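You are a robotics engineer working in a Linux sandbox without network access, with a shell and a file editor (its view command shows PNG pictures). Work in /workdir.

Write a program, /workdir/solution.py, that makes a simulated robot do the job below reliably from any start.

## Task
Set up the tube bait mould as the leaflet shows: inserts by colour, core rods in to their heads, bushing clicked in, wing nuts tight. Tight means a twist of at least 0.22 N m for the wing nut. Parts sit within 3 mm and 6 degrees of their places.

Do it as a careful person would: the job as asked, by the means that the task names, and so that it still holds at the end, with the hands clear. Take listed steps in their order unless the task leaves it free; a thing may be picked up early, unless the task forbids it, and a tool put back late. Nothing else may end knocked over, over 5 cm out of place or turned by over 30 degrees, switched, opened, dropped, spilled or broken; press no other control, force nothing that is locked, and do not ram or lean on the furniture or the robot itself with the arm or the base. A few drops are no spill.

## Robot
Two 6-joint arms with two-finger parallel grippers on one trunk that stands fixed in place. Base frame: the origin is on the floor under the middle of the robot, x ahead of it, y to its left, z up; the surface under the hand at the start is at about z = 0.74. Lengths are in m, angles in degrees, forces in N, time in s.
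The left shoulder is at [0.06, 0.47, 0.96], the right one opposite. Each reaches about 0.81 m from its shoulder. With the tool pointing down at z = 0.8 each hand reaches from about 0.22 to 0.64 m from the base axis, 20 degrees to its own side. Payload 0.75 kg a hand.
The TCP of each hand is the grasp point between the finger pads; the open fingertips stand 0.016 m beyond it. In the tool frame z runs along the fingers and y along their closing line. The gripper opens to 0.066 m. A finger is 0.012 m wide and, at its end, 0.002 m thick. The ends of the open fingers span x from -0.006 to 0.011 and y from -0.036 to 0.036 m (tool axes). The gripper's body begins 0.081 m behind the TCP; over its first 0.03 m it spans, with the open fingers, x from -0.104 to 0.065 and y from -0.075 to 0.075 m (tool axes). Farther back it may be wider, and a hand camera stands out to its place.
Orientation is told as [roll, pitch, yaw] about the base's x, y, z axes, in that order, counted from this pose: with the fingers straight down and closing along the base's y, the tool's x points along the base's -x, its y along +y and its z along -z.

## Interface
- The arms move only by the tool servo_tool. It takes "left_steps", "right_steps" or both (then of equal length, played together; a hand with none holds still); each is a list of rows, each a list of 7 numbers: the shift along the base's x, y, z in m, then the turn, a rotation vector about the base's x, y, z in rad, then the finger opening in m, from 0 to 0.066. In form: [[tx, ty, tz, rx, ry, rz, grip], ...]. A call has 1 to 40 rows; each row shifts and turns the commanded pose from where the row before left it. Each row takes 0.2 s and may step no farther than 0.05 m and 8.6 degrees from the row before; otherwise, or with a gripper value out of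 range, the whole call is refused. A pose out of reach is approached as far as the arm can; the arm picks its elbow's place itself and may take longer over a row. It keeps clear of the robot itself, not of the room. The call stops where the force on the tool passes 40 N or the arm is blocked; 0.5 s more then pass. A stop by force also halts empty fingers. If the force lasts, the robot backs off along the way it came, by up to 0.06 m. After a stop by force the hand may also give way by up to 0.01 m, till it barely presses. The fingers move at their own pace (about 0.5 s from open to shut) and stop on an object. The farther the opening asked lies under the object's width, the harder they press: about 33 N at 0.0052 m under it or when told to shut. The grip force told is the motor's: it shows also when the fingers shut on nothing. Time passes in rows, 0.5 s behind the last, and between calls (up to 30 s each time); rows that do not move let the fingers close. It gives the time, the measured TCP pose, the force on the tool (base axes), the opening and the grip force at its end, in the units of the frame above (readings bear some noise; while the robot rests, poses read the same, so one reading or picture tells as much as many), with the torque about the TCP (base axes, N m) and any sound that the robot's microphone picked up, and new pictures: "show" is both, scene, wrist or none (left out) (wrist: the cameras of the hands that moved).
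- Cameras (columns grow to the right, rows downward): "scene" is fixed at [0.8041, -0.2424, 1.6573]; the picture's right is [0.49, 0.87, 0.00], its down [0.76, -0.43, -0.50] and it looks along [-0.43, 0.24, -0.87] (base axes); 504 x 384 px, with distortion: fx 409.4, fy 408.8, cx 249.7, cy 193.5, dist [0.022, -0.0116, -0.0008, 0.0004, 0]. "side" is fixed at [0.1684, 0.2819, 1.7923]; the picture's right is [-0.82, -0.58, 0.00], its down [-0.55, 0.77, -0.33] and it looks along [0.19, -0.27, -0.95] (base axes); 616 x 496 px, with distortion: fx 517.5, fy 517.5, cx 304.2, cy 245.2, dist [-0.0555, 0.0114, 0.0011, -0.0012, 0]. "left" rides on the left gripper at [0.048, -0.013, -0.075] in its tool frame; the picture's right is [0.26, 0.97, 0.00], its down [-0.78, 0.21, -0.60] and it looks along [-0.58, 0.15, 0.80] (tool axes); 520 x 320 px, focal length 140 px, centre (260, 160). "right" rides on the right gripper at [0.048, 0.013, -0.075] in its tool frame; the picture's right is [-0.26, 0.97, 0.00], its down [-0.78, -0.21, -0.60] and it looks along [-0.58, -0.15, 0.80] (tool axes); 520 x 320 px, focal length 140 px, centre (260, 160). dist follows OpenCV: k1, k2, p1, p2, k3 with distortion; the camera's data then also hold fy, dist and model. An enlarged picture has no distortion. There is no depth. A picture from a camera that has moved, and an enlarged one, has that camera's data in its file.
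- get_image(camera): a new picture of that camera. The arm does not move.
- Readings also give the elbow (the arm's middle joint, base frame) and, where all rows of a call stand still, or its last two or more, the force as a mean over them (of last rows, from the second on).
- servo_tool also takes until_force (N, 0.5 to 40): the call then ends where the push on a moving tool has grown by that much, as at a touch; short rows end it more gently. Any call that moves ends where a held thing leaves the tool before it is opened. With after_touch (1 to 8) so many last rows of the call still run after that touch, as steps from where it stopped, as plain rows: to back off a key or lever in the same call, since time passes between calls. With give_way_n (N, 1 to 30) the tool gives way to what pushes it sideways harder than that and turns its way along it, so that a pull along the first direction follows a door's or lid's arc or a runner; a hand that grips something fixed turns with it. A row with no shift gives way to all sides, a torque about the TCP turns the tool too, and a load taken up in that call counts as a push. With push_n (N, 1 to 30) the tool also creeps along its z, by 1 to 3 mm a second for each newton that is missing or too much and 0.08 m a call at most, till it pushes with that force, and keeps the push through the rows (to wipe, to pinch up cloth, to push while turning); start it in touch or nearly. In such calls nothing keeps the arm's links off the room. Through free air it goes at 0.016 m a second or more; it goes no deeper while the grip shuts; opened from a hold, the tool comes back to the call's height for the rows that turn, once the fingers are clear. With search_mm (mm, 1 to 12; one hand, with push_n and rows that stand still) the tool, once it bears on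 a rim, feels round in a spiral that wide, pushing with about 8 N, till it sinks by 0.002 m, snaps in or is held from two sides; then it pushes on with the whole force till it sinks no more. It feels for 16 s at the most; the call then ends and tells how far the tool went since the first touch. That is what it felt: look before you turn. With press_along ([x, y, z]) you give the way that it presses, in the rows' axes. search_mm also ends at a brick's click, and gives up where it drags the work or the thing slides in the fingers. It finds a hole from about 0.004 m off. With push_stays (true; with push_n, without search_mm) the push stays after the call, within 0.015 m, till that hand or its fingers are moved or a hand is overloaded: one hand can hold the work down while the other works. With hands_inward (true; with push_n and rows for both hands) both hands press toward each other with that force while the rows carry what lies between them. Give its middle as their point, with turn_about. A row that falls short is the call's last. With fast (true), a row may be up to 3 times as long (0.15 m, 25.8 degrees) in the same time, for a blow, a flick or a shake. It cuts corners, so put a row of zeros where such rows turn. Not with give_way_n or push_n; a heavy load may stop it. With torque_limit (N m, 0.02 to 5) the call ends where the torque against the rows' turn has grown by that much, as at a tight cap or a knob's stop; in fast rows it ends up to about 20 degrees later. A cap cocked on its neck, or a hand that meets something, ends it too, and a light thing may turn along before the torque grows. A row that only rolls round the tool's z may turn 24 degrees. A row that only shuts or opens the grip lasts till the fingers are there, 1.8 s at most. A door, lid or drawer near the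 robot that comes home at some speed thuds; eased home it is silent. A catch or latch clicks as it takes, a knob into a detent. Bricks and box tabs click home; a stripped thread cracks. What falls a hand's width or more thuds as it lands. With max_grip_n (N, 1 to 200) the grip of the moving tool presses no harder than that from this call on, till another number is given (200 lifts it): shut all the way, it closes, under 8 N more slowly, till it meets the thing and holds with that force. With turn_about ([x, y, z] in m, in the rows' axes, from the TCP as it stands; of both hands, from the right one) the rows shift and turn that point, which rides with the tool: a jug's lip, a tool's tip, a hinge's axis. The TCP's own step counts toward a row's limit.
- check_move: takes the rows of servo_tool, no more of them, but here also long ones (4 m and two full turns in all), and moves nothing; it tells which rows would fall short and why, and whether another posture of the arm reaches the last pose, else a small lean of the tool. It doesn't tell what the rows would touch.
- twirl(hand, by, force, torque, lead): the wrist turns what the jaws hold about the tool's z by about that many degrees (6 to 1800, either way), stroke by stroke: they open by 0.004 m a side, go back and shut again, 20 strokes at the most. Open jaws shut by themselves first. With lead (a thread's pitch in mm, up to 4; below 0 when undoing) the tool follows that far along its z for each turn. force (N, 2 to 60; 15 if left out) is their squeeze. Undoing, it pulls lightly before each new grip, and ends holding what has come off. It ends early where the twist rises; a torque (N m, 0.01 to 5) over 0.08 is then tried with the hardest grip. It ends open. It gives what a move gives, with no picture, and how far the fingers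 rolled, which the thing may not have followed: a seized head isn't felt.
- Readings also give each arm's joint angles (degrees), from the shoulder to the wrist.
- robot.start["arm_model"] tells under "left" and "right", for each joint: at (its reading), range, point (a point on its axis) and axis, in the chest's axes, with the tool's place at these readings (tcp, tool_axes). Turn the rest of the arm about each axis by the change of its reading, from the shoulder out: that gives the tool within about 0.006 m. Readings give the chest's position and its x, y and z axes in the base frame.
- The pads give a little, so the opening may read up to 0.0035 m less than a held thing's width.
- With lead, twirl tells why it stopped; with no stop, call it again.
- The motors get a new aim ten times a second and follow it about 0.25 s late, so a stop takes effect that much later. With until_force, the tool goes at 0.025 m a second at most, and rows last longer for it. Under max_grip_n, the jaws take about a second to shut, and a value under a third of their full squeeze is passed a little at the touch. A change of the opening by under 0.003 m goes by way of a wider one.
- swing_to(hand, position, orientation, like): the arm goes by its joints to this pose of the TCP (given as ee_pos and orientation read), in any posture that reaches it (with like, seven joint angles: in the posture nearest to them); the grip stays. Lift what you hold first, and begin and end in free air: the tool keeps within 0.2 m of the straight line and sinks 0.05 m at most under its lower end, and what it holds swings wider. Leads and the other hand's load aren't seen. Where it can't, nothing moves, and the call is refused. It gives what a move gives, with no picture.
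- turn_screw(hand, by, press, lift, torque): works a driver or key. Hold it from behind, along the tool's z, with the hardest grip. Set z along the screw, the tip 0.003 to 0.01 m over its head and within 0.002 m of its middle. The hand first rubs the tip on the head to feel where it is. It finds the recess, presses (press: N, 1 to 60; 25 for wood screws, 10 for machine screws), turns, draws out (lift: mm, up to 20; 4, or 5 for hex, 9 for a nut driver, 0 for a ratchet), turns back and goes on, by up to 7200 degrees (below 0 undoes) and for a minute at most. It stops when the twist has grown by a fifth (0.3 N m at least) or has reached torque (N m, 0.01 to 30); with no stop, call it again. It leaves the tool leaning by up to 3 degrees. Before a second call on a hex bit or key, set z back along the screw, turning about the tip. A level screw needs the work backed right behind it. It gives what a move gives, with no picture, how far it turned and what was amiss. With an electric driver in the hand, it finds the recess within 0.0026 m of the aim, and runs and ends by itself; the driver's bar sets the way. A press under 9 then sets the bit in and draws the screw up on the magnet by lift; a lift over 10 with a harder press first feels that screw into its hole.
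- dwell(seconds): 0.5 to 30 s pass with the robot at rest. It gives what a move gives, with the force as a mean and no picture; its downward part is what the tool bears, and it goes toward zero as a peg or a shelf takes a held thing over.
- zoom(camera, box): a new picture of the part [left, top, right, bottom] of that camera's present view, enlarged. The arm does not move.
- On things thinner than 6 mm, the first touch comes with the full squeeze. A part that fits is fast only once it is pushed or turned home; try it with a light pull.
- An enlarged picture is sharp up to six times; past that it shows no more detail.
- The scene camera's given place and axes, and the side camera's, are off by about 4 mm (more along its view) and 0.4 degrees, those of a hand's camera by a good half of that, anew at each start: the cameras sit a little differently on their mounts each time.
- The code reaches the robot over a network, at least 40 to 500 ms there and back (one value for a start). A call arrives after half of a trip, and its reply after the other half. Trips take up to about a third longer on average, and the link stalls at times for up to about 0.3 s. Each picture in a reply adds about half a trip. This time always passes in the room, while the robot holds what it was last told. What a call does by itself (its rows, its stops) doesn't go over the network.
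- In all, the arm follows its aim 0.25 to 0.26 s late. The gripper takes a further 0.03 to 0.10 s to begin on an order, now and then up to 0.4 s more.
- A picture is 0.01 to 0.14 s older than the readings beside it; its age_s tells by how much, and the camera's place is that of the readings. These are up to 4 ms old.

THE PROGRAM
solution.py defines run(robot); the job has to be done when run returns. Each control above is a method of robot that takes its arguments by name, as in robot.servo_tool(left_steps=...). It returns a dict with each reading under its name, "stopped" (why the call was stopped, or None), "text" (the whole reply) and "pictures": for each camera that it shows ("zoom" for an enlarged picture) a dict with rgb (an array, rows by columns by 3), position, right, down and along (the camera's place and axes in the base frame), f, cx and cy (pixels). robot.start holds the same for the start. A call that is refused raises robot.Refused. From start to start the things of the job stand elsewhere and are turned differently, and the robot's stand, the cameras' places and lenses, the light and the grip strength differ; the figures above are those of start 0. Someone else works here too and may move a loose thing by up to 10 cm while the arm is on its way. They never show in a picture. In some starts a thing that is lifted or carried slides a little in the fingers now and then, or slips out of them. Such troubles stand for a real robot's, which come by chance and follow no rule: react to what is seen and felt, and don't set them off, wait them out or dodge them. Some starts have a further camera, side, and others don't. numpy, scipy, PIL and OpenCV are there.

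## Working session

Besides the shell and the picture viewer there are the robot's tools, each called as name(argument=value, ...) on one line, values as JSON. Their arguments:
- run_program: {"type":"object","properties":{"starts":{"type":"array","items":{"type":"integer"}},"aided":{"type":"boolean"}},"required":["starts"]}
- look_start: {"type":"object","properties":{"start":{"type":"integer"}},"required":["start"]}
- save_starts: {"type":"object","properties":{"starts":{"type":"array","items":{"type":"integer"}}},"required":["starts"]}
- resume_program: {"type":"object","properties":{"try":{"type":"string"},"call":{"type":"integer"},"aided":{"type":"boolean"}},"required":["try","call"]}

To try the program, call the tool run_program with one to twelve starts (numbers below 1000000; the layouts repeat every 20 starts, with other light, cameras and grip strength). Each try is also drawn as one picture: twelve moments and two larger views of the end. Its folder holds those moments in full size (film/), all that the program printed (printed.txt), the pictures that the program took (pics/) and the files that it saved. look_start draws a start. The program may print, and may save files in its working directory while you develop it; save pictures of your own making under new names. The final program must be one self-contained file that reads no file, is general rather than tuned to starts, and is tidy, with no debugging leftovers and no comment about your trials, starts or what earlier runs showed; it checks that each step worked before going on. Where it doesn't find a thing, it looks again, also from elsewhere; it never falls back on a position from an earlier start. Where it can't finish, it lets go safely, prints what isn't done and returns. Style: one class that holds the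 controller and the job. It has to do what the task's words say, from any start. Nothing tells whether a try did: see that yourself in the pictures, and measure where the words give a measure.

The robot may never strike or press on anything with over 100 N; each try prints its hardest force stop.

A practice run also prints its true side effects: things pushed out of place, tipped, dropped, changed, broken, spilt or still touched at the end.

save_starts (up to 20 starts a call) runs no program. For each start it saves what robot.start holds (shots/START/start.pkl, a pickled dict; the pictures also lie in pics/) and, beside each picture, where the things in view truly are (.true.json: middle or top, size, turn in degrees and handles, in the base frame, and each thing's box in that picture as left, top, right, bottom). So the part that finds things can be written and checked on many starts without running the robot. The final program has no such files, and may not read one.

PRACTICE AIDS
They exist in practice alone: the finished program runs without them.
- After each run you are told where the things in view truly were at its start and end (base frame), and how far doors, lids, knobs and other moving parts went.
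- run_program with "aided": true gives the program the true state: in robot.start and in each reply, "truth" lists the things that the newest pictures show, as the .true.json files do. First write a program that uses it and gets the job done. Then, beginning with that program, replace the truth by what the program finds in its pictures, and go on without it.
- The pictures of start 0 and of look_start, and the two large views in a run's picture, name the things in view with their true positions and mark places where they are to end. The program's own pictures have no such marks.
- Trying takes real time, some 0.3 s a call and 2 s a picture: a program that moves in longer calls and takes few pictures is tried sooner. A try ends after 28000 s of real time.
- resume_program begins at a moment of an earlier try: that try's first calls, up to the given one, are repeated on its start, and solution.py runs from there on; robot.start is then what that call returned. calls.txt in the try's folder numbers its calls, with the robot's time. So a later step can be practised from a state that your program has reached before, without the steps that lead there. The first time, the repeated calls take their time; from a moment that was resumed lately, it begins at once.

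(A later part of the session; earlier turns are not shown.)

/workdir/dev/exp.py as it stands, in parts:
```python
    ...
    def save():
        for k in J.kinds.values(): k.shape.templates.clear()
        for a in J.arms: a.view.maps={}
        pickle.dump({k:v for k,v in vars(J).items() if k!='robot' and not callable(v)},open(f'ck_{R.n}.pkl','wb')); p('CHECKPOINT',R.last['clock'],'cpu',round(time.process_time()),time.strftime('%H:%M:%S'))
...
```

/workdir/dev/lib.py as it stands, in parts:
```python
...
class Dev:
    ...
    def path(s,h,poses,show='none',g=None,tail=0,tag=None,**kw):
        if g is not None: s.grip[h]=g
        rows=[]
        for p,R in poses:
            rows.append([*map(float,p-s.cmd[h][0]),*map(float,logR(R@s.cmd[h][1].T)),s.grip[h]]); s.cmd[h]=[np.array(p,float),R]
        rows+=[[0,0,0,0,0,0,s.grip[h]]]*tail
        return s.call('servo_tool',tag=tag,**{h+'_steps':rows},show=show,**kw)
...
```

run_program(starts=[242,246,249,251,254,240,243,244,255,257])

```text
start 242: the program ran to its end; ended at 2050 s after 1197 calls; force stops 0; side effects: none; picture: runs/043_start242/film.png
truly, at the start (base frame, m): guide pin middle [0.44, 0.051, 0.766], turned -26.0 degrees; guide pin middle [0.497, 0.305, 0.766], turned -145.0 degrees; red skirt insert middle [0.465, -0.28, 0.759], turned -90.0 degrees; core rod middle [0.575, -0.19, 0.765], turned -90.0 degrees; gold skirt insert middle [0.399, -0.339, 0.759], turned 98.0 degrees; core rod middle [0.575, -0.228, 0.765], turned -90.0 degrees; green skirt insert middle [0.359, -0.175, 0.759], turned -58.0 degrees; core rod middle [0.575, -0.266, 0.765], turned -90.0 degrees; blue skirt insert middle [0.465, -0.32, 0.759], turned -90.0 degrees; core rod middle [0.575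, -0.304, 0.765], turned -90.0 degrees; purple skirt insert middle [0.497, -0.237, 0.759], turned -113.0 degrees; core rod middle [0.575, -0.342, 0.765], turned -90.0 degrees; tube mould lid middle [0.585, 0.29, 0.784], turned -90.0 degrees; clamp washer middle [0.46, 0.225, 0.761], turned -90.0 degrees; clamp washer middle [0.46, 0.275, 0.761], turned -90.0 degrees; sprue bushing middle [0.405, -0.157, 0.762], turned -79.0 degrees
truly, at the end (base frame, m): guide pin middle [0.501, -0.085, 0.778], turned -10.0 degrees; guide pin middle [0.567, 0.087, 0.778], turned -82.0 degrees; red skirt insert middle [0.505, 0.056, 0.775], turned 91.0 degrees; core rod middle [0.508, 0.056, 0.777], turned -89.0 degrees; core rod middle [0.508, 0.028, 0.777], turned -89.0 degrees; green skirt insert middle [0.507, 0.0, 0.775], turned 91.0 degrees; core rod middle [0.509, 0.0, 0.777], turned -89.0 degrees; blue skirt insert middle [0.507, -0.028, 0.775], turned 91.0 degrees; core rod middle [0.509, -0.028, 0.777], turned -89.0 degrees; purple skirt insert middle [0.508, -0.056, 0.775], turned 91.0 degrees; core rod middle [0.51, -0.056, 0.777], turned -89.0 degrees; tube mould lid middle [0.534, 0.001, 0.798], turned -89.0 degrees; clamp washer middle [0.535, -0.084, 0.792], turned -122.0 degrees; clamp washer middle [0.532, 0.086, 0.792], turned -32.0 degrees; sprue bushing middle [0.568, 0.002, 0.79], turned -19.0 degrees; wing nut middle [0.532, 0.086, 0.805], turned 32.0 degrees
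Trying again: the wing nut left the fingers.
The wing nut is tight at 0.50 N m.
The wing nut is tight at 0.44 N m.
The mould is set up.

start 246: the program ran to its end; ended at 1993 s after 1149 calls; force stops 0; side effects: none; picture: runs/043_start246/film.png
truly, at the start (base frame, m): guide pin middle [0.348, 0.151, 0.766], turned 38.0 degrees; guide pin middle [0.654, -0.034, 0.766], turned 123.0 degrees; red skirt insert middle [0.465, -0.28, 0.759], turned -90.0 degrees; core rod middle [0.575, -0.19, 0.765], turned -90.0 degrees; gold skirt insert middle [0.445, -0.424, 0.75], turned 77.0 degrees; core rod middle [0.575, -0.228, 0.765], turned -90.0 degrees; green skirt insert middle [0.347, -0.208, 0.759], turned -34.0 degrees; core rod middle [0.575, -0.266, 0.765], turned -90.0 degrees; blue skirt insert middle [0.396, -0.343, 0.759], turned 148.0 degrees; core rod middle [0.575, -0.304, 0.765], turned -90.0 degrees; purple skirt insert middle [0.394, -0.254, 0.759], turned 12.0 degrees; core rod middle [0.575, -0.342, 0.765], turned -90.0 degrees; tube mould lid middle [0.585, 0.29, 0.784], turned -90.0 degrees; clamp washer middle [0.46, 0.225, 0.761], turned -90.0 degrees; clamp washer middle [0.46, 0.275, 0.761], turned -90.0 degrees; sprue bushing middle [0.503, -0.161, 0.762], turned -71.0 degrees
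truly, at the end (base frame, m): guide pin middle [0.568, 0.086, 0.778], turned -170.0 degrees; guide pin middle [0.501, -0.085, 0.778], turned -172.0 degrees; red skirt insert middle [0.507, 0.056, 0.775], turned 91.0 degrees; core rod middle [0.508, 0.056, 0.777], turned -89.0 degrees; gold skirt insert middle [0.507, 0.028, 0.775], turned -89.0 degrees; core rod middle [0.509, 0.028, 0.777], turned -89.0 degrees; green skirt insert middle [0.507, 0.0, 0.775], turned 90.0 degrees; core rod middle [0.509, 0.0, 0.777], turned -89.0 degrees; blue skirt insert middle [0.508, -0.028, 0.775], turned -89.0 degrees; core rod middle [0.51, -0.028, 0.777], turned -89.0 degrees; purple skirt insert middle [0.508, -0.056, 0.775], turned 91.0 degrees; core rod middle [0.51, -0.056, 0.777], turned -89.0 degrees; tube mould lid middle [0.535, 0.0, 0.798], turned -89.0 degrees; clamp washer middle [0.536, -0.084, 0.792], turned -169.0 degrees; clamp washer middle [0.534, 0.086, 0.792], turned -9.0 degrees; sprue bushing middle [0.569, 0.0, 0.79], turned 176.0 degrees
The wing nut is tight at 0.41 N m.
The wing nut is tight at 0.46 N m.
The mould is set up.

start 249: the program ran to its end; ended at 2288 s after 1263 calls; force stops 0; side effects: none; picture: runs/043_start249/film.png
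truly, at the start (base frame, m): guide pin middle [0.494, 0.26, 0.766], turned -101.0 degrees; guide pin middle [0.378, 0.124, 0.766], turned -79.0 degrees; red skirt insert middle [0.437, -0.228, 0.759], turned -55.0 degrees; core rod middle [0.575, -0.14, 0.765], turned -90.0 degrees; gold skirt insert middle [0.435, -0.305, 0.759], turned -177.0 degrees; core rod middle [0.575, -0.178, 0.765], turned -90.0 degrees; green skirt insert middle [0.384, -0.146, 0.759], turned 23.0 degrees; core rod middle [0.575, -0.216, 0.765], turned -90.0 degrees; blue skirt insert middle [0.375, -0.248, 0.759], turned 158.0 degrees; core rod middle [0.575, -0.254, 0.765], turned -90.0 degrees; purple skirt insert middle [0.447, -0.166, 0.759], turned 140.0 degrees; core rod middle [0.575, -0.292, 0.765], turned -90.0 degrees; tube mould lid middle [0.585, 0.34, 0.784], turned -90.0 degrees; clamp washer middle [0.46, 0.275, 0.761], turned -90.0 degrees; clamp washer middle [0.46, 0.325, 0.761], turned -90.0 degrees; sprue bushing middle [0.415, -0.082, 0.762], turned 83.0 degrees
truly, at the end (base frame, m): guide pin middle [0.568, 0.135, 0.778], turned 12.0 degrees; guide pin middle [0.499, -0.036, 0.778], turned -168.0 degrees; red skirt insert middle [0.506, 0.105, 0.775], turned -90.0 degrees; core rod middle [0.507, 0.105, 0.777], turned -89.0 degrees; gold skirt insert middle [0.506, 0.077, 0.775], turned 91.0 degrees; core rod middle [0.508, 0.077, 0.777], turned -90.0 degrees; green skirt insert middle [0.506, 0.049, 0.775], turned 90.0 degrees; core rod middle [0.509, 0.049, 0.777], turned -89.0 degrees; blue skirt insert middle [0.506, 0.021, 0.775], turned 90.0 degrees; core rod middle [0.509, 0.021, 0.777], turned -90.0 degrees; purple skirt insert middle [0.507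, -0.007, 0.775], turned -90.0 degrees; core rod middle [0.508, -0.007, 0.777], turned -89.0 degrees; tube mould lid middle [0.534, 0.049, 0.798], turned -89.0 degrees; clamp washer middle [0.534, -0.035, 0.792], turned 154.0 degrees; clamp washer middle [0.533, 0.134, 0.792], turned -113.0 degrees; sprue bushing middle [0.568, 0.049, 0.79], turned 159.0 degrees
Trying again: the mould is not seen where it was.
The wing nut is tight at 0.42 N m.
The wing nut is tight at 0.42 N m.
The mould is set up.

start 251: the program ran to its end; ended at 2593 s after 1220 calls; force stops 0; side effects: none; picture: runs/043_start251/film.png
truly, at the start (base frame, m): guide pin middle [0.485, 0.365, 0.766], turned -139.0 degrees; guide pin middle [0.509, -0.134, 0.766], turned -24.0 degrees; red skirt insert middle [0.469, -0.312, 0.759], turned 47.0 degrees; core rod middle [0.575, -0.19, 0.765], turned -90.0 degrees; gold skirt insert middle [0.395, -0.373, 0.759], turned 123.0 degrees; core rod middle [0.575, -0.228, 0.765], turned -90.0 degrees; green skirt insert middle [0.438, -0.193, 0.759], turned -11.0 degrees; core rod middle [0.575, -0.266, 0.765], turned -90.0 degrees; blue skirt insert middle [0.419, -0.33, 0.759], turned -5.0 degrees; core rod middle [0.575, -0.304, 0.765], turned -90.0 degrees; purple skirt insert middle [0.423, -0.24, 0.759], turned 134.0 degrees; core rod middle [0.575, -0.342, 0.765], turned -90.0 degrees; tube mould lid middle [0.585, 0.29, 0.784], turned -90.0 degrees; clamp washer middle [0.46, 0.225, 0.761], turned -90.0 degrees; clamp washer middle [0.46, 0.275, 0.761], turned -90.0 degrees; sprue bushing middle [0.355, -0.115, 0.762], turned 85.0 degrees
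truly, at the end (base frame, m): guide pin middle [0.548, 0.092, 0.778], turned -27.0 degrees; guide pin middle [0.498, -0.085, 0.778], turned -95.0 degrees; red skirt insert middle [0.49, 0.057, 0.775], turned 96.0 degrees; core rod middle [0.492, 0.056, 0.777], turned -84.0 degrees; gold skirt insert middle [0.494, 0.029, 0.775], turned -84.0 degrees; core rod middle [0.495, 0.029, 0.777], turned -84.0 degrees; green skirt insert middle [0.497, 0.001, 0.775], turned -83.0 degrees; core rod middle [0.498, 0.001, 0.777], turned -84.0 degrees; blue skirt insert middle [0.5, -0.027, 0.775], turned 97.0 degrees; core rod middle [0.501, -0.027, 0.777], turned -84.0 degrees; purple skirt insert middle [0.503, -0.055, 0.775], turned -84.0 degrees; core rod middle [0.505, -0.055, 0.777], turned -84.0 degrees; tube mould lid middle [0.523, 0.003, 0.798], turned -84.0 degrees; clamp washer middle [0.533, -0.08, 0.792], turned -80.0 degrees; clamp washer middle [0.514, 0.089, 0.792], turned 41.0 degrees; sprue bushing middle [0.557, 0.007, 0.79], turned 149.0 degrees
Trying again: the insert is not where it was.
Trying again: the insert does not go in.
The wing nut is tight at 0.43 N m.
Trying again: the wing nut has not caught the thread.
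The wing nut is tight at 0.47 N m.
The mould is set up.

start 254: the program ran to its end; ended at 2211 s after 1170 calls; force stops 0; side effects: none; picture: runs/043_start254/film.png
truly, at the start (base frame, m): guide pin middle [0.401, -0.089, 0.766], turned -102.0 degrees; guide pin middle [0.363, -0.068, 0.766], turned 38.0 degrees; red skirt insert middle [0.412, -0.304, 0.759], turned -91.0 degrees; core rod middle [0.576, -0.19, 0.765], turned -90.0 degrees; gold skirt insert middle [0.437, -0.379, 0.759], turned -155.0 degrees; core rod middle [0.576, -0.228, 0.765], turned -90.0 degrees; green skirt insert middle [0.378, -0.169, 0.759], turned 0.0 degrees; core rod middle [0.576, -0.266, 0.765], turned -90.0 degrees; blue skirt insert middle [0.495, -0.346, 0.759], turned 2.0 degrees; core rod middle [0.576, -0.304, 0.765], turned -90.0 degrees; purple skirt insert middle [0.381, -0.224, 0.759], turned 47.0 degrees; core rod middle [0.576, -0.342, 0.765], turned -90.0 degrees; tube mould lid middle [0.585, 0.29, 0.784], turned -90.0 degrees; clamp washer middle [0.46, 0.225, 0.761], turned -90.0 degrees; clamp washer middle [0.46, 0.275, 0.761], turned -90.0 degrees; sprue bushing middle [0.352, -0.114, 0.762], turned 66.0 degrees
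truly, at the end (base frame, m): guide pin middle [0.497, -0.085, 0.778], turned 102.0 degrees; guide pin middle [0.565, 0.086, 0.778], turned 34.0 degrees; red skirt insert middle [0.504, 0.056, 0.775], turned 91.0 degrees; core rod middle [0.505, 0.056, 0.777], turned -90.0 degrees; gold skirt insert middle [0.504, 0.028, 0.775], turned -90.0 degrees; core rod middle [0.506, 0.028, 0.777], turned -90.0 degrees; green skirt insert middle [0.504, 0.0, 0.775], turned 90.0 degrees; core rod middle [0.506, 0.0, 0.777], turned -90.0 degrees; blue skirt insert middle [0.505, -0.028, 0.775], turned 90.0 degrees; core rod middle [0.506, -0.028, 0.777], turned -90.0 degrees; purple skirt insert middle [0.505, -0.056, 0.775], turned 91.0 degrees; core rod middle [0.506, -0.056, 0.777], turned -89.0 degrees; tube mould lid middle [0.531, 0.001, 0.798], turned -90.0 degrees; clamp washer middle [0.532, -0.085, 0.792], turned -150.0 degrees; clamp washer middle [0.53, 0.085, 0.792], turned -165.0 degrees; sprue bushing middle [0.565, 0.001, 0.79], turned 93.0 degrees
Trying again: the insert is not where it was.
The wing nut is tight at 0.45 N m.
The wing nut is tight at 0.45 N m.
The mould is set up.

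start 240: the program ran to its end; ended at 1837 s after 1136 calls; force stops 0; side effects: none; picture: runs/043_start240/film.png
truly, at the start (base frame, m): guide pin middle [0.303, -0.042, 0.766], turned -22.0 degrees; guide pin middle [0.489, -0.092, 0.766], turned -31.0 degrees; red skirt insert middle [0.331, -0.245, 0.759], turned -95.0 degrees; core rod middle [0.525, -0.14, 0.765], turned -90.0 degrees; gold skirt insert middle [0.344, -0.3, 0.759], turned -83.0 degrees; core rod middle [0.525, -0.178, 0.765], turned -90.0 degrees; green skirt insert middle [0.43, -0.119, 0.759], turned -153.0 degrees; core rod middle [0.525, -0.216, 0.765], turned -90.0 degrees; blue skirt insert middle [0.415, -0.27, 0.759], turned -90.0 degrees; core rod middle [0.525, -0.254, 0.765], turned -90.0 degrees; purple skirt insert middle [0.407, -0.166, 0.759], turned -25.0 degrees; core rod middle [0.525, -0.292, 0.765], turned -90.0 degrees; tube mould lid middle [0.535, 0.34, 0.784], turned -90.0 degrees; clamp washer middle [0.41, 0.275, 0.761], turned -90.0 degrees; clamp washer middle [0.41, 0.325, 0.761], turned -90.0 degrees; sprue bushing middle [0.385, -0.063, 0.762], turned 37.0 degrees
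truly, at the end (base frame, m): guide pin middle [0.518, 0.135, 0.778], turned 20.0 degrees; guide pin middle [0.448, -0.035, 0.778], turned 34.0 degrees; red skirt insert middle [0.456, 0.106, 0.775], turned 90.0 degrees; core rod middle [0.458, 0.106, 0.777], turned -90.0 degrees; gold skirt insert middle [0.456, 0.078, 0.775], turned 90.0 degrees; core rod middle [0.458, 0.078, 0.777], turned -90.0 degrees; green skirt insert middle [0.456, 0.05, 0.775], turned 90.0 degrees; core rod middle [0.458, 0.05, 0.777], turned -90.0 degrees; blue skirt insert middle [0.456, 0.022, 0.775], turned 90.0 degrees; core rod middle [0.458, 0.022, 0.777], turned -90.0 degrees; purple skirt insert middle [0.456, -0.006, 0.775], turned 90.0 degrees; core rod middle [0.458, -0.006, 0.777], turned -90.0 degrees; tube mould lid middle [0.483, 0.051, 0.798], turned -90.0 degrees; clamp washer middle [0.484, -0.035, 0.792], turned -31.0 degrees; clamp washer middle [0.483, 0.135, 0.792], turned -52.0 degrees; sprue bushing middle [0.517, 0.051, 0.79], turned 80.0 degrees
The wing nut is tight at 0.42 N m.
The wing nut is tight at 0.48 N m.
The mould is set up.

start 243: the program ran to its end; ended at 1939 s after 1214 calls; force stops 0; side effects: none; picture: runs/043_start243/film.png
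truly, at the start (base frame, m): guide pin middle [0.368, 0.523, 0.755], turned -129.0 degrees; guide pin middle [0.31, 0.086, 0.766], turned -109.0 degrees; red skirt insert middle [0.355, -0.184, 0.759], turned 154.0 degrees; core rod middle [0.525, -0.09, 0.765], turned -90.0 degrees; gold skirt insert middle [0.341, -0.285, 0.759], turned -153.0 degrees; core rod middle [0.525, -0.128, 0.765], turned -90.0 degrees; green skirt insert middle [0.415, -0.1, 0.759], turned -90.0 degrees; core rod middle [0.525, -0.166, 0.765], turned -90.0 degrees; blue skirt insert middle [0.393, -0.24, 0.759], turned -166.0 degrees; core rod middle [0.525, -0.204, 0.765], turned -90.0 degrees; purple skirt insert middle [0.345, -0.135, 0.759], turned -161.0 degrees; core rod middle [0.525, -0.242, 0.765], turned -90.0 degrees; tube mould lid middle [0.535, 0.39, 0.784], turned -90.0 degrees; clamp washer middle [0.41, 0.325, 0.761], turned -90.0 degrees; clamp washer middle [0.41, 0.375, 0.761], turned -90.0 degrees; sprue bushing middle [0.394, 0.009, 0.762], turned -77.0 degrees
truly, at the end (base frame, m): guide pin middle [0.518, 0.184, 0.778], turned 19.0 degrees; guide pin middle [0.443, 0.016, 0.778], turned -58.0 degrees; red skirt insert middle [0.456, 0.157, 0.775], turned 88.0 degrees; core rod middle [0.457, 0.157, 0.777], turned -92.0 degrees; gold skirt insert middle [0.455, 0.129, 0.775], turned 88.0 degrees; core rod middle [0.456, 0.128, 0.777], turned -92.0 degrees; green skirt insert middle [0.454, 0.101, 0.775], turned -92.0 degrees; core rod middle [0.455, 0.1, 0.777], turned -92.0 degrees; blue skirt insert middle [0.453, 0.073, 0.775], turned -92.0 degrees; core rod middle [0.455, 0.072, 0.777], turned -92.0 degrees; core rod middle [0.454, 0.045, 0.777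], turned -92.0 degrees; tube mould lid middle [0.48, 0.1, 0.798], turned -92.0 degrees; clamp washer middle [0.479, 0.015, 0.792], turned -3.0 degrees; clamp washer middle [0.483, 0.184, 0.792], turned -102.0 degrees; sprue bushing middle [0.514, 0.098, 0.79], turned -4.0 degrees; wing nut middle [0.483, 0.185, 0.805], turned 65.0 degrees
Trying again: the fingers do not get round the core rod.
The wing nut is tight at 0.49 N m.
The wing nut is tight at 0.43 N m.
The mould is set up.

start 244: the program ran to its end; ended at 2002 s after 1166 calls; force stops 0; side effects: none; picture: runs/043_start244/film.png
truly, at the start (base frame, m): guide pin middle [0.6, 0.143, 0.766], turned 63.0 degrees; guide pin middle [0.64, 0.296, 0.746], turned 91.0 degrees; red skirt insert middle [0.415, -0.23, 0.759], turned -90.0 degrees; core rod middle [0.526, -0.14, 0.765], turned -90.0 degrees; gold skirt insert middle [0.396, -0.282, 0.759], turned 87.0 degrees; core rod middle [0.526, -0.178, 0.765], turned -90.0 degrees; green skirt insert middle [0.349, -0.131, 0.759], turned 19.0 degrees; core rod middle [0.526, -0.216, 0.765], turned -90.0 degrees; blue skirt insert middle [0.321, -0.253, 0.759], turned 30.0 degrees; core rod middle [0.526, -0.254, 0.765], turned -90.0 degrees; purple skirt insert middle [0.301, -0.163, 0.759], turned 153.0 degrees; core rod middle [0.526, -0.292, 0.765], turned -90.0 degrees; tube mould lid middle [0.535, 0.34, 0.784], turned -90.0 degrees; clamp washer middle [0.41, 0.275, 0.761], turned -90.0 degrees; clamp washer middle [0.41, 0.325, 0.761], turned -90.0 degrees; sprue bushing middle [0.378, -0.036, 0.762], turned -87.0 degrees
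truly, at the end (base frame, m): guide pin middle [0.448, -0.034, 0.778], turned 64.0 degrees; guide pin middle [0.518, 0.136, 0.778], turned -142.0 degrees; red skirt insert middle [0.456, 0.107, 0.775], turned -90.0 degrees; core rod middle [0.458, 0.107, 0.777], turned -90.0 degrees; gold skirt insert middle [0.456, 0.079, 0.775], turned -90.0 degrees; core rod middle [0.459, 0.079, 0.777], turned -90.0 degrees; core rod middle [0.459, 0.051, 0.777], turned -90.0 degrees; blue skirt insert middle [0.456, 0.023, 0.775], turned 90.0 degrees; core rod middle [0.459, 0.023, 0.777], turned -90.0 degrees; purple skirt insert middle [0.456, -0.005, 0.775], turned -90.0 degrees; core rod middle [0.459, -0.005, 0.777], turned -90.0 degrees; tube mould lid middle [0.483, 0.051, 0.798], turned -90.0 degrees; clamp washer middle [0.484, -0.033, 0.792], turned 6.0 degrees; clamp washer middle [0.483, 0.136, 0.792], turned 10.0 degrees; sprue bushing middle [0.517, 0.051, 0.79], turned 8.0 degrees; wing nut middle [0.483, 0.136, 0.805], turned 66.0 degrees
The wing nut is tight at 0.43 N m.
The wing nut is tight at 0.46 N m.
The mould is set up.

start 255: the program ran to its end; ended at 2117 s after 1121 calls; force stops 0; side effects: none; picture: runs/043_start255/film.png
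truly, at the start (base frame, m): guide pin middle [0.513, -0.009, 0.766], turned -31.0 degrees; guide pin middle [0.288, 0.197, 0.766], turned 121.0 degrees; red skirt insert middle [0.365, -0.28, 0.759], turned -90.0 degrees; core rod middle [0.475, -0.19, 0.765], turned -90.0 degrees; gold skirt insert middle [0.356, -0.415, 0.752], turned -111.0 degrees; core rod middle [0.475, -0.228, 0.765], turned -90.0 degrees; green skirt insert middle [0.337, -0.204, 0.759], turned 72.0 degrees; core rod middle [0.475, -0.266, 0.765], turned -90.0 degrees; blue skirt insert middle [0.292, -0.322, 0.759], turned -29.0 degrees; core rod middle [0.475, -0.304, 0.765], turned -90.0 degrees; purple skirt insert middle [0.27, -0.239, 0.759], turned 39.0 degrees; core rod middle [0.475, -0.342, 0.765], turned -90.0 degrees; tube mould lid middle [0.485, 0.29, 0.784], turned -90.0 degrees; clamp washer middle [0.36, 0.225, 0.761], turned -90.0 degrees; clamp washer middle [0.36, 0.275, 0.761], turned -90.0 degrees; sprue bushing middle [0.399, -0.134, 0.762], turned 115.0 degrees
truly, at the end (base frame, m): guide pin middle [0.4, -0.085, 0.778], turned 45.0 degrees; guide pin middle [0.47, 0.086, 0.778], turned -14.0 degrees; red skirt insert middle [0.408, 0.057, 0.775], turned 90.0 degrees; core rod middle [0.41, 0.057, 0.777], turned -90.0 degrees; gold skirt insert middle [0.408, 0.029, 0.775], turned 90.0 degrees; core rod middle [0.41, 0.028, 0.777], turned -90.0 degrees; green skirt insert middle [0.408, 0.0, 0.775], turned -90.0 degrees; core rod middle [0.41, 0.001, 0.777], turned -90.0 degrees; blue skirt insert middle [0.408, -0.027, 0.775], turned 90.0 degrees; core rod middle [0.41, -0.027, 0.777], turned -90.0 degrees; purple skirt insert middle [0.408, -0.055,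 0.775], turned -90.0 degrees; core rod middle [0.41, -0.055, 0.777], turned -90.0 degrees; tube mould lid middle [0.435, 0.0, 0.798], turned -90.0 degrees; clamp washer middle [0.435, -0.084, 0.792], turned -16.0 degrees; clamp washer middle [0.435, 0.085, 0.792], turned -95.0 degrees; sprue bushing middle [0.469, 0.0, 0.79], turned -167.0 degrees
The wing nut is tight at 0.48 N m.
The wing nut is tight at 0.44 N m.
The mould is set up.

start 257: the program ran to its end; ended at 1968 s after 1088 calls; force stops 0; side effects: none; picture: runs/043_start257/film.png
truly, at the start (base frame, m): guide pin middle [0.549, -0.043, 0.766], turned -130.0 degrees; guide pin middle [0.543, -0.115, 0.766], turned 62.0 degrees; red skirt insert middle [0.375, -0.266, 0.759], turned 163.0 degrees; core rod middle [0.475, -0.19, 0.765], turned -90.0 degrees; gold skirt insert middle [0.368, -0.41, 0.754], turned 15.0 degrees; core rod middle [0.475, -0.228, 0.765], turned -90.0 degrees; green skirt insert middle [0.403, -0.218, 0.759], turned 46.0 degrees; core rod middle [0.475, -0.266, 0.765], turned -90.0 degrees; blue skirt insert middle [0.269, -0.32, 0.759], turned 167.0 degrees; core rod middle [0.475, -0.304, 0.765], turned -90.0 degrees; purple skirt insert middle [0.305, -0.239, 0.759], turned -148.0 degrees; core rod middle [0.475, -0.342, 0.765], turned -90.0 degrees; tube mould lid middle [0.485, 0.29, 0.784], turned -90.0 degrees; clamp washer middle [0.36, 0.225, 0.761], turned -90.0 degrees; clamp washer middle [0.36, 0.275, 0.761], turned -90.0 degrees; sprue bushing middle [0.437, -0.137, 0.762], turned 55.0 degrees
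truly, at the end (base frame, m): guide pin middle [0.467, 0.087, 0.778], turned 56.0 degrees; guide pin middle [0.396, -0.083, 0.778], turned 101.0 degrees; red skirt insert middle [0.405, 0.058, 0.775], turned 90.0 degrees; core rod middle [0.407, 0.058, 0.777], turned -91.0 degrees; gold skirt insert middle [0.405, 0.03, 0.775], turned 90.0 degrees; core rod middle [0.407, 0.03, 0.777], turned -90.0 degrees; green skirt insert middle [0.405, 0.002, 0.775], turned 90.0 degrees; core rod middle [0.407, 0.002, 0.777], turned -90.0 degrees; blue skirt insert middle [0.405, -0.026, 0.775], turned -90.0 degrees; core rod middle [0.407, -0.026, 0.777], turned -90.0 degrees; purple skirt insert middle [0.405, -0.054, 0.775], turned -90.0 degrees; core rod middle [0.407, -0.054, 0.777], turned -90.0 degrees; tube mould lid middle [0.431, 0.002, 0.798], turned -90.0 degrees; clamp washer middle [0.431, -0.083, 0.792], turned 7.0 degrees; clamp washer middle [0.432, 0.087, 0.792], turned -95.0 degrees; sprue bushing middle [0.465, 0.002, 0.79], turned -92.0 degrees
The wing nut is tight at 0.38 N m.
The wing nut is tight at 0.43 N m.
The mould is set up.
```

```bash
cd /workdir; ls runs/043_start242; ls runs/043_start242/film; ls runs/043_start242/pics | wc -l; ls runs/043_start242/pics | tail -20; cat dev/pics.py; python3 -c "
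from PIL import Image
import glob
for f in sorted(glob.glob('runs/043_start242/film/*')):
    if f.endswith('png'): print(f, Image.open(f).size)
print(Image.open('runs/043_start242/film.png').size)"
```

```text
calls.txt
film
film.png
pics
printed.txt
solution.py
00_0s.png
01_67s.png
02_125s.png
03_201s.png
04_315s.png
05_494s.png
06_687s.png
07_904s.png
08_1115s.png
09_1375s.png
10_1706s.png
11_2050s.png
920
982_zoom.json
982_zoom.png
983_zoom.json
983_zoom.png
984_zoom.json
984_zoom.png
985_zoom.json
985_zoom.png
987_zoom.json
987_zoom.png
988_zoom.json
988_zoom.png
990_zoom.json
990_zoom.png
991_zoom.json
991_zoom.png
993_zoom.json
993_zoom.png
994_zoom.json
994_zoom.png
"""pics.py run first last [cols scale]: montage of the zoom pictures of these calls."""
import sys,glob,os,json
from PIL import Image,ImageDraw
d='/workdir/runs/'+sys.argv[1]; a,b=int(sys.argv[2]),int(sys.argv[3]); cols=int(sys.argv[4]) if len(sys.argv)>4 else 4; sc=float(sys.argv[5]) if len(sys.argv)>5 else .6
C=[l.split() for l in open(d+'/calls.txt')]; z=[int(c[0]) for c in C if c[3]=='zoom']
P=sorted(glob.glob(d+'/pics/*zoom.png'),key=lambda f:int(os.path.basename(f).split('_')[0])); assert len(P)==len(z),(len(P),len(z))
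S=[(n,f) for n,f in zip(z,P) if a<=n<=b]; w,h=int(520*sc),int(320*sc)
W=Image.new('RGB',(w*cols,h*((len(S)+cols-1)//cols)))
for k,(n,f) in enumerate(S):
    j=json.load(open(f[:-3]+'json')); i=Image.open(f).convert('RGB').resize((w,h),Image.LANCZOS)
    ImageDraw.Draw(i).text((3,3),f"{n} {[round(v*1000) for v in j['position']]}",fill=(255,255,0)); W.paste(i,(k%cols*w,k//cols*h))
W.save('/workdir/v/a.png')
print(' '.join(f"{c[0]}{c[3][:2]}" if c[3]!='servo_tool' else f"{float(c[1])-float(p[1]):.1f}s" for p,c in zip(C,C[1:]) if a<=int(c[0])<=b))
runs/043_start242/film/00_0s.png (640, 400)
runs/043_start242/film/01_67s.png (640, 400)
runs/043_start242/film/02_125s.png (640, 400)
runs/043_start242/film/03_201s.png (640, 400)
runs/043_start242/film/04_315s.png (640, 400)
runs/043_start242/film/05_494s.png (640, 400)
runs/043_start242/film/06_687s.png (640, 400)
runs/043_start242/film/07_904s.png (640, 400)
runs/043_start242/film/08_1115s.png (640, 400)
runs/043_start242/film/09_1375s.png (640, 400)
runs/043_start242/film/10_1706s.png (640, 400)
runs/043_start242/film/11_2050s.png (640, 400)
(1280, 1000)
```

View /workdir/runs/043_start242/film.png

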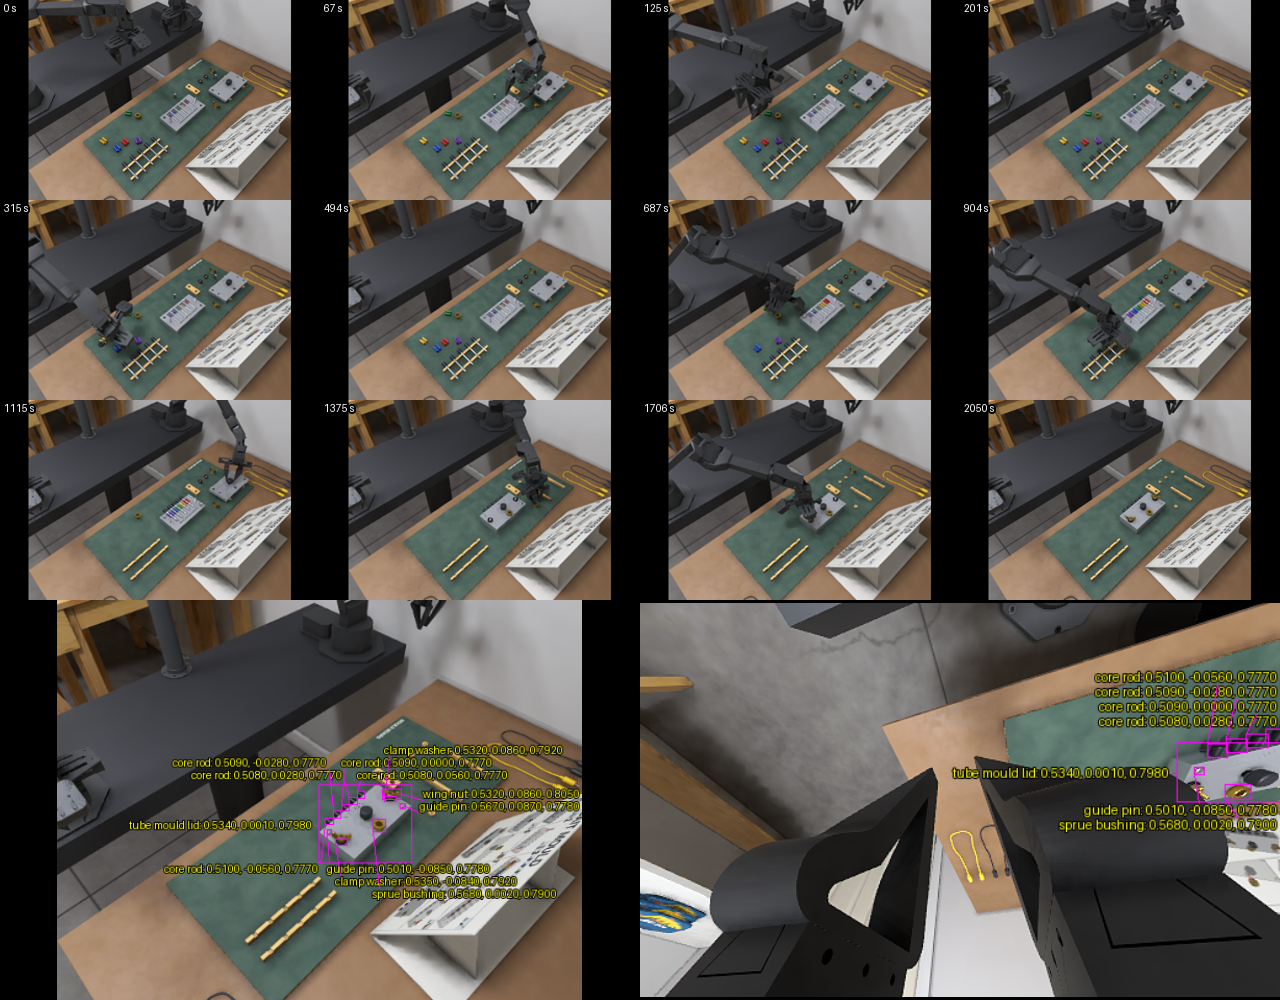

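```bash
cd /workdir; python3 - <<'E'
from PIL import Image,ImageDraw
import glob
S=[242,246,249,251,254,240,243,244,255,257]
W=Image.new('RGB',(4*450,3*400))
for k,s in enumerate(S):
    f=glob.glob(f'runs/043_start{s}/film/11_*.png')[0]
    i=Image.open(f).convert('RGB').crop((250,80,520,320)).resize((450,400),Image.LANCZOS)
    ImageDraw.Draw(i).text((3,3),str(s),fill=(255,255,0)); W.paste(i,(k%4*450,k//4*400))
W.save('v/ends.png')
W=Image.new('RGB',(3*540,2*480))
for k,s in enumerate([242,243,244]):
  for r,n in enumerate(['07','08']):
    f=glob.glob(f'runs/043_start{s}/film/{n}_*.png')[0]
    i=Image.open(f).convert('RGB').crop((270,110,450,270)).resize((540,480),Image.LANCZOS)
    ImageDraw.Draw(i).text((3,3),f[5:],fill=(255,255,0)); W.paste(i,(k*540,r*480))
W.save('v/open.png')
E
for s in 242 246 249 251 254 240 243 244 255 257; do echo == $s; cat runs/043_start$s/printed.txt; grep -i -c -E "thud" runs/043_start$s/calls.txt; done; head -5 runs/043_start242/calls.txt
```

```text
== 242
Trying again: the wing nut left the fingers.
The wing nut is tight at 0.50 N m.
The wing nut is tight at 0.44 N m.
The mould is set up.
0
== 246
The wing nut is tight at 0.41 N m.
The wing nut is tight at 0.46 N m.
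The mould is set up.
0
== 249
Trying again: the mould is not seen where it was.
The wing nut is tight at 0.42 N m.
The wing nut is tight at 0.42 N m.
The mould is set up.
0
== 251
Trying again: the insert is not where it was.
Trying again: the insert does not go in.
The wing nut is tight at 0.43 N m.
Trying again: the wing nut has not caught the thread.
The wing nut is tight at 0.47 N m.
The mould is set up.
0
== 254
Trying again: the insert is not where it was.
The wing nut is tight at 0.45 N m.
The wing nut is tight at 0.45 N m.
The mould is set up.
0
== 240
The wing nut is tight at 0.42 N m.
The wing nut is tight at 0.48 N m.
The mould is set up.
0
== 243
Trying again: the fingers do not get round the core rod.
The wing nut is tight at 0.49 N m.
The wing nut is tight at 0.43 N m.
The mould is set up.
0
== 244
The wing nut is tight at 0.43 N m.
The wing nut is tight at 0.46 N m.
The mould is set up.
0
== 255
The wing nut is tight at 0.48 N m.
The wing nut is tight at 0.44 N m.
The mould is set up.
0
== 257
The wing nut is tight at 0.38 N m.
The wing nut is tight at 0.43 N m.
The mould is set up.
0
1 1.6 s swing_to
2 5.4 s servo_tool
3 6.2 s swing_to
4 9.9 s servo_tool
5 10.0 s zoom
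```

View /workdir/v/ends.png

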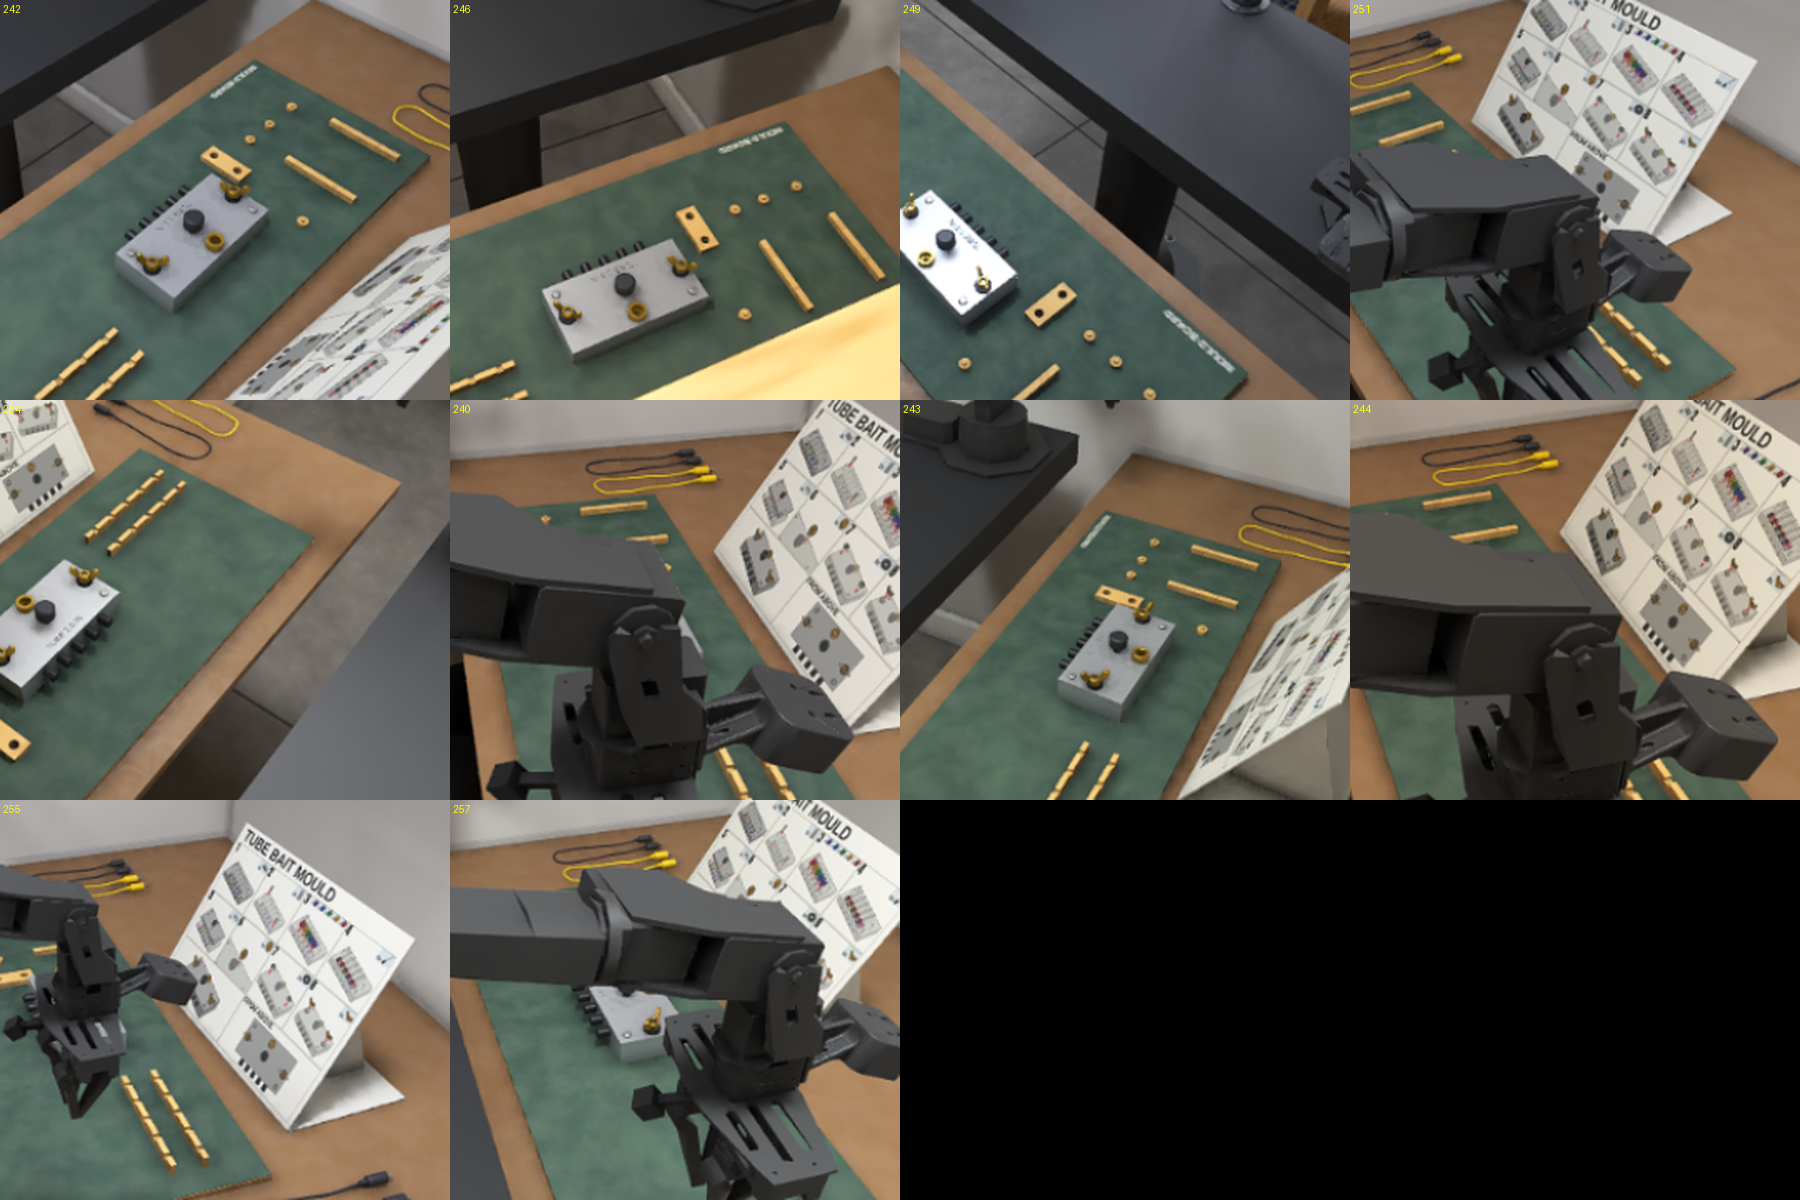

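View /workdir/v/open.png

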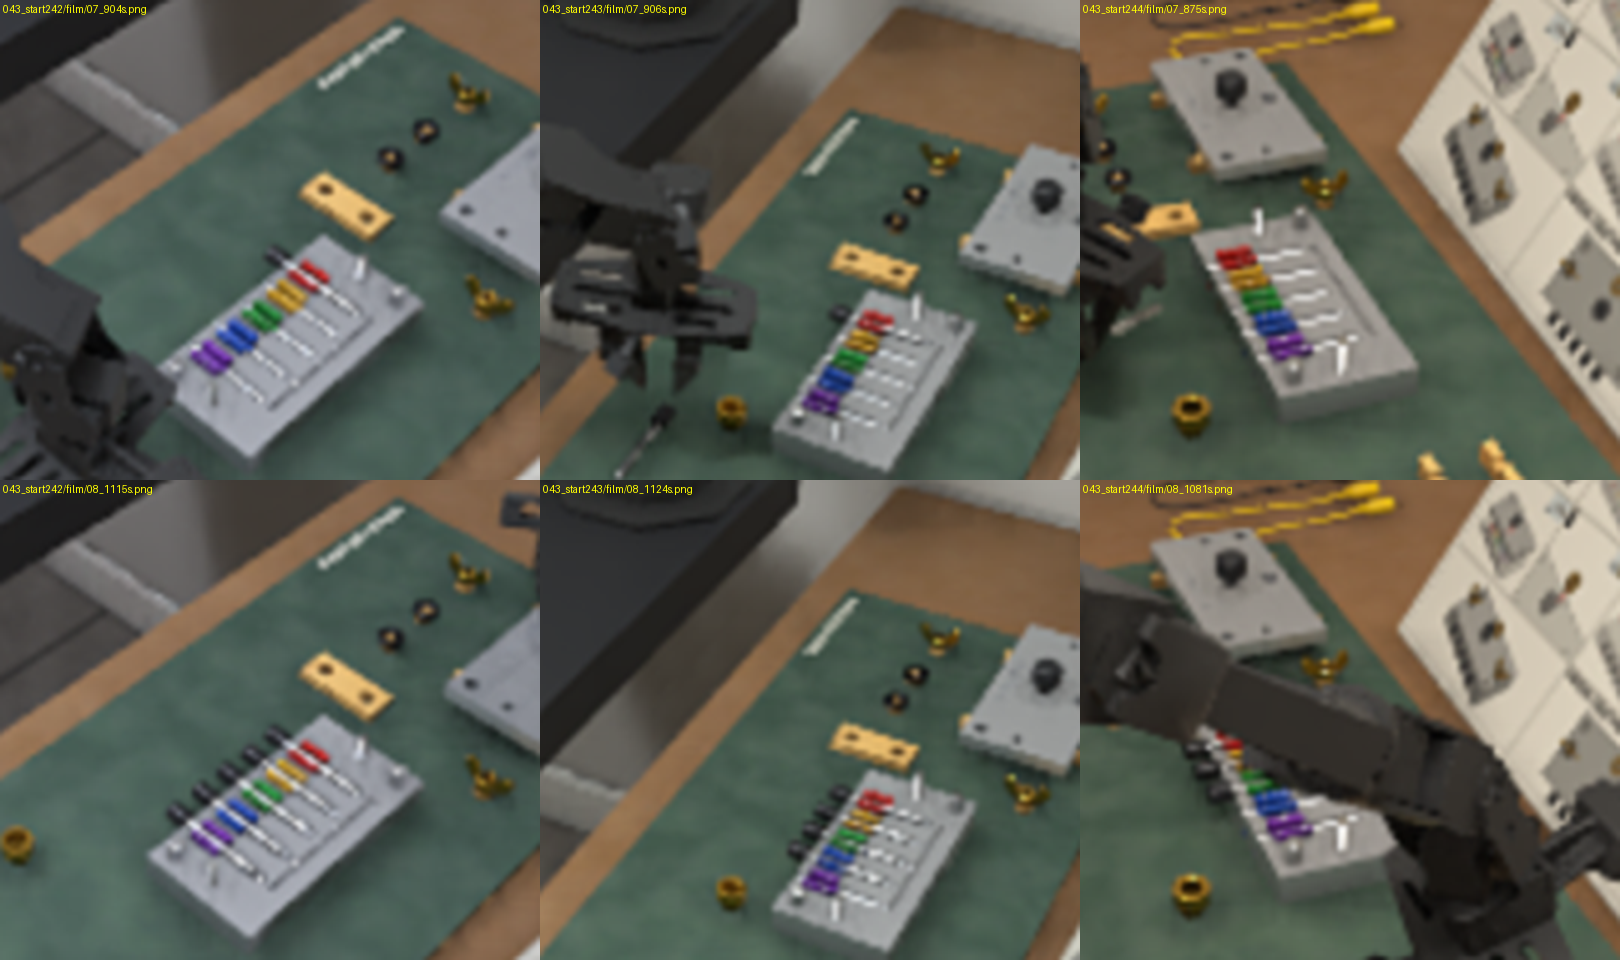

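```bash
cd /workdir; python3 - <<'E'
from PIL import Image,ImageDraw
import glob,os
S=[251,240,244,255,257]
n=4
W=Image.new('RGB',(n*468,len(S)*288))
for r,s in enumerate(S):
    P=sorted(glob.glob(f'runs/043_start{s}/pics/*.png'),key=lambda f:int(os.path.basename(f).split('_')[0]))[-n:]
    for k,f in enumerate(P):
        i=Image.open(f).convert('RGB').resize((468,288),Image.LANCZOS)
        ImageDraw.Draw(i).text((3,3),f[9:],fill=(255,255,0)); W.paste(i,(k*468,r*288))
W.save('v/last.png')
E
sed -n '/def job/,$p' solution.py | head -150; tail -120 solution.py
```

```text
            if not self.examine(thing):
                self.things = [other for other in self.things if other is not thing]
                self.find(step, middle_of(thing))
        else:
            proud, aside, tilt = self.shortfall(step)
            entered = aside < 2.5 * MM and tilt < 8 * DEG and proud < kind.entry + 3 * MM
            unsnapped = kind.name == "bushing" and "snap" not in self.sounds
            if entered and kind.threaded:
                self.tighten(step)
                self.tick_off(step)
            elif entered and kind.presses and step.presses < 3 and (proud > 1.2 * MM or unsnapped):
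                self.press_home(step)
            elif entered and proud < 2.2 * MM and tilt < 4.5 * DEG:
                self.tick_off(step)
            else:
                thing.sure, step.presses, self.sounds = False, 0, ""
                self.pick(thing, self.plan(step))

    def tick_off(self, step):
        """From now on the part counts as a piece of the mould, and the lid as its landmark."""
        step.done, step.thing.local = True, inverse(self.mould.pose) @ step.thing.pose
        if step.kind.large:
            step.thing.local, self.landmark = step.seat, step.thing
            self.place_mould(self.mould.pose)

    def review(self, steps):
        """Looks over parts that were seated earlier; any that is not plainly in its seat is taken up again."""
        points = np.array([middle_of(step.thing) for step in steps])
        arm = self.nearest_arm(points.mean(0))
        poses, sights, costs = self.viewpoints(arm, points.mean(0), (0.16, 0.2))
        costs += 10 * np.linalg.norm(sights - (0.2, 0, -1), axis=1)
        costs -= 20 * self.outlook(arm, poses, points, arm.width).mean(1)
        self.approach(arm, poses[cheapest(costs, "no place to look from")], points.mean(0))
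        for step in steps:
            thing, shot = step.thing, self.look_at(arm, step.thing, 0.01)
            found = fit([shot], step.kind.shape, thing.pose, doubt(1.5, 0.7, 1.5, 1.5), coarse=8)
            if found.score < 0.45 or norm(found.twist[:3]) > 1.2 * MM:
                thing.sure, thing.local, step.done = False, None, False

    def recover(self):
        """Frees the hands after a mishap, and seeks the mould anew if it keeps being missed."""
        for arm in [arm for arm in self.arms if not arm.parked]:
            if arm.load and arm.width < arm.load.width - 5 * MM:
                self.lose(arm)
            if not arm.load and arm.grip == 0:
                self.set_grip(arm, arm.width + 6 * MM)
            if self.headroom(arm)[0] < 0:
                (self.lift if arm.load else self.withdraw)(arm)
        if self.mould_misses >= 3 and not any(arm.weight for arm in self.arms):
            self.mould_misses = 0
            self.get_bearings()

    def get_bearings(self):
        self.find_mould()
        for arm in self.arms:
            if not arm.load and not self.calibrate(arm):
                raise RuntimeError(f"the {arm.name} arm does not get its bearings on the mould")

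    def insist(self, action, is_done=None, patience=12):
        """Repeats an action until its aim is reached (or it runs through), recovering from what goes wrong."""
        self.mishaps, troubled = 0, False
        for _ in range(3 * patience):
            try:
                if troubled:
                    self.recover()
                    troubled = False
                action()
                if is_done is None or is_done():
                    return
            except (RuntimeError, self.robot.Refused) as trouble:
                print(f"Trying again: {trouble}.")
                self.mishaps, troubled = self.mishaps + 1, not troubled
                if self.mishaps >= patience:
                    break
        raise LookupError("too much went wrong")

    def complete(self, steps):
        for step in steps:
            if not step.done:
                self.insist(lambda: self.advance(step), lambda: step.done)

    def stand_down(self):
        """Lays down what is still in a hand, on a free spot or else right below, and takes both hands clear."""
        for step in self.steps:
            for arm in self.arms:
                if step.thing and arm.load is step.thing and self.mishaps < 2:
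                    step.thing.tries = 2
                    self.advance(step)
                elif step.thing and arm.load is step.thing:
                    tool, relief = self.tool(arm), self.relief(0, arm.load)
                    gap = self.gaps(tool[None], arm.width, [relief], self.hand_and_load(arm)).item()
                    self.glide(arm, shifted(tool, -max(gap, 0) * Z), 4 * MM, free=False)
                    self.release(arm, FINGER_PLAY)
                    self.withdraw(arm)
        for arm in self.arms:
            self.park(arm)

    def set_up(self):
        self.insist(self.get_bearings, patience=4)
        self.insist(self.take_stock, patience=4)
        stages = {"core rod": ("guide pin", "insert", "core rod"), "washer": ("core rod",), "wing nut": ()}
        for last, visible in stages.items():
            steps = self.steps[:max(k for k, step in enumerate(self.steps) if step.kind.name == last) + 1]
            self.complete(steps)
            if visible:
                self.insist(lambda: self.review([step for step in steps if step.kind.name in visible]))
                self.complete(steps)

    def run(self):
        for task in (self.set_up, lambda: self.insist(self.stand_down, patience=5)):
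            try:
                task()
            except LookupError as trouble:
                print(f"Giving up: {trouble}.")
        missing = [step.kind.name for step in self.steps if not step.done]
        print(f"Not done: {', '.join(missing)}." if missing else "The mould is set up.")


def run(robot):
    MouldSetter(robot).run()
```

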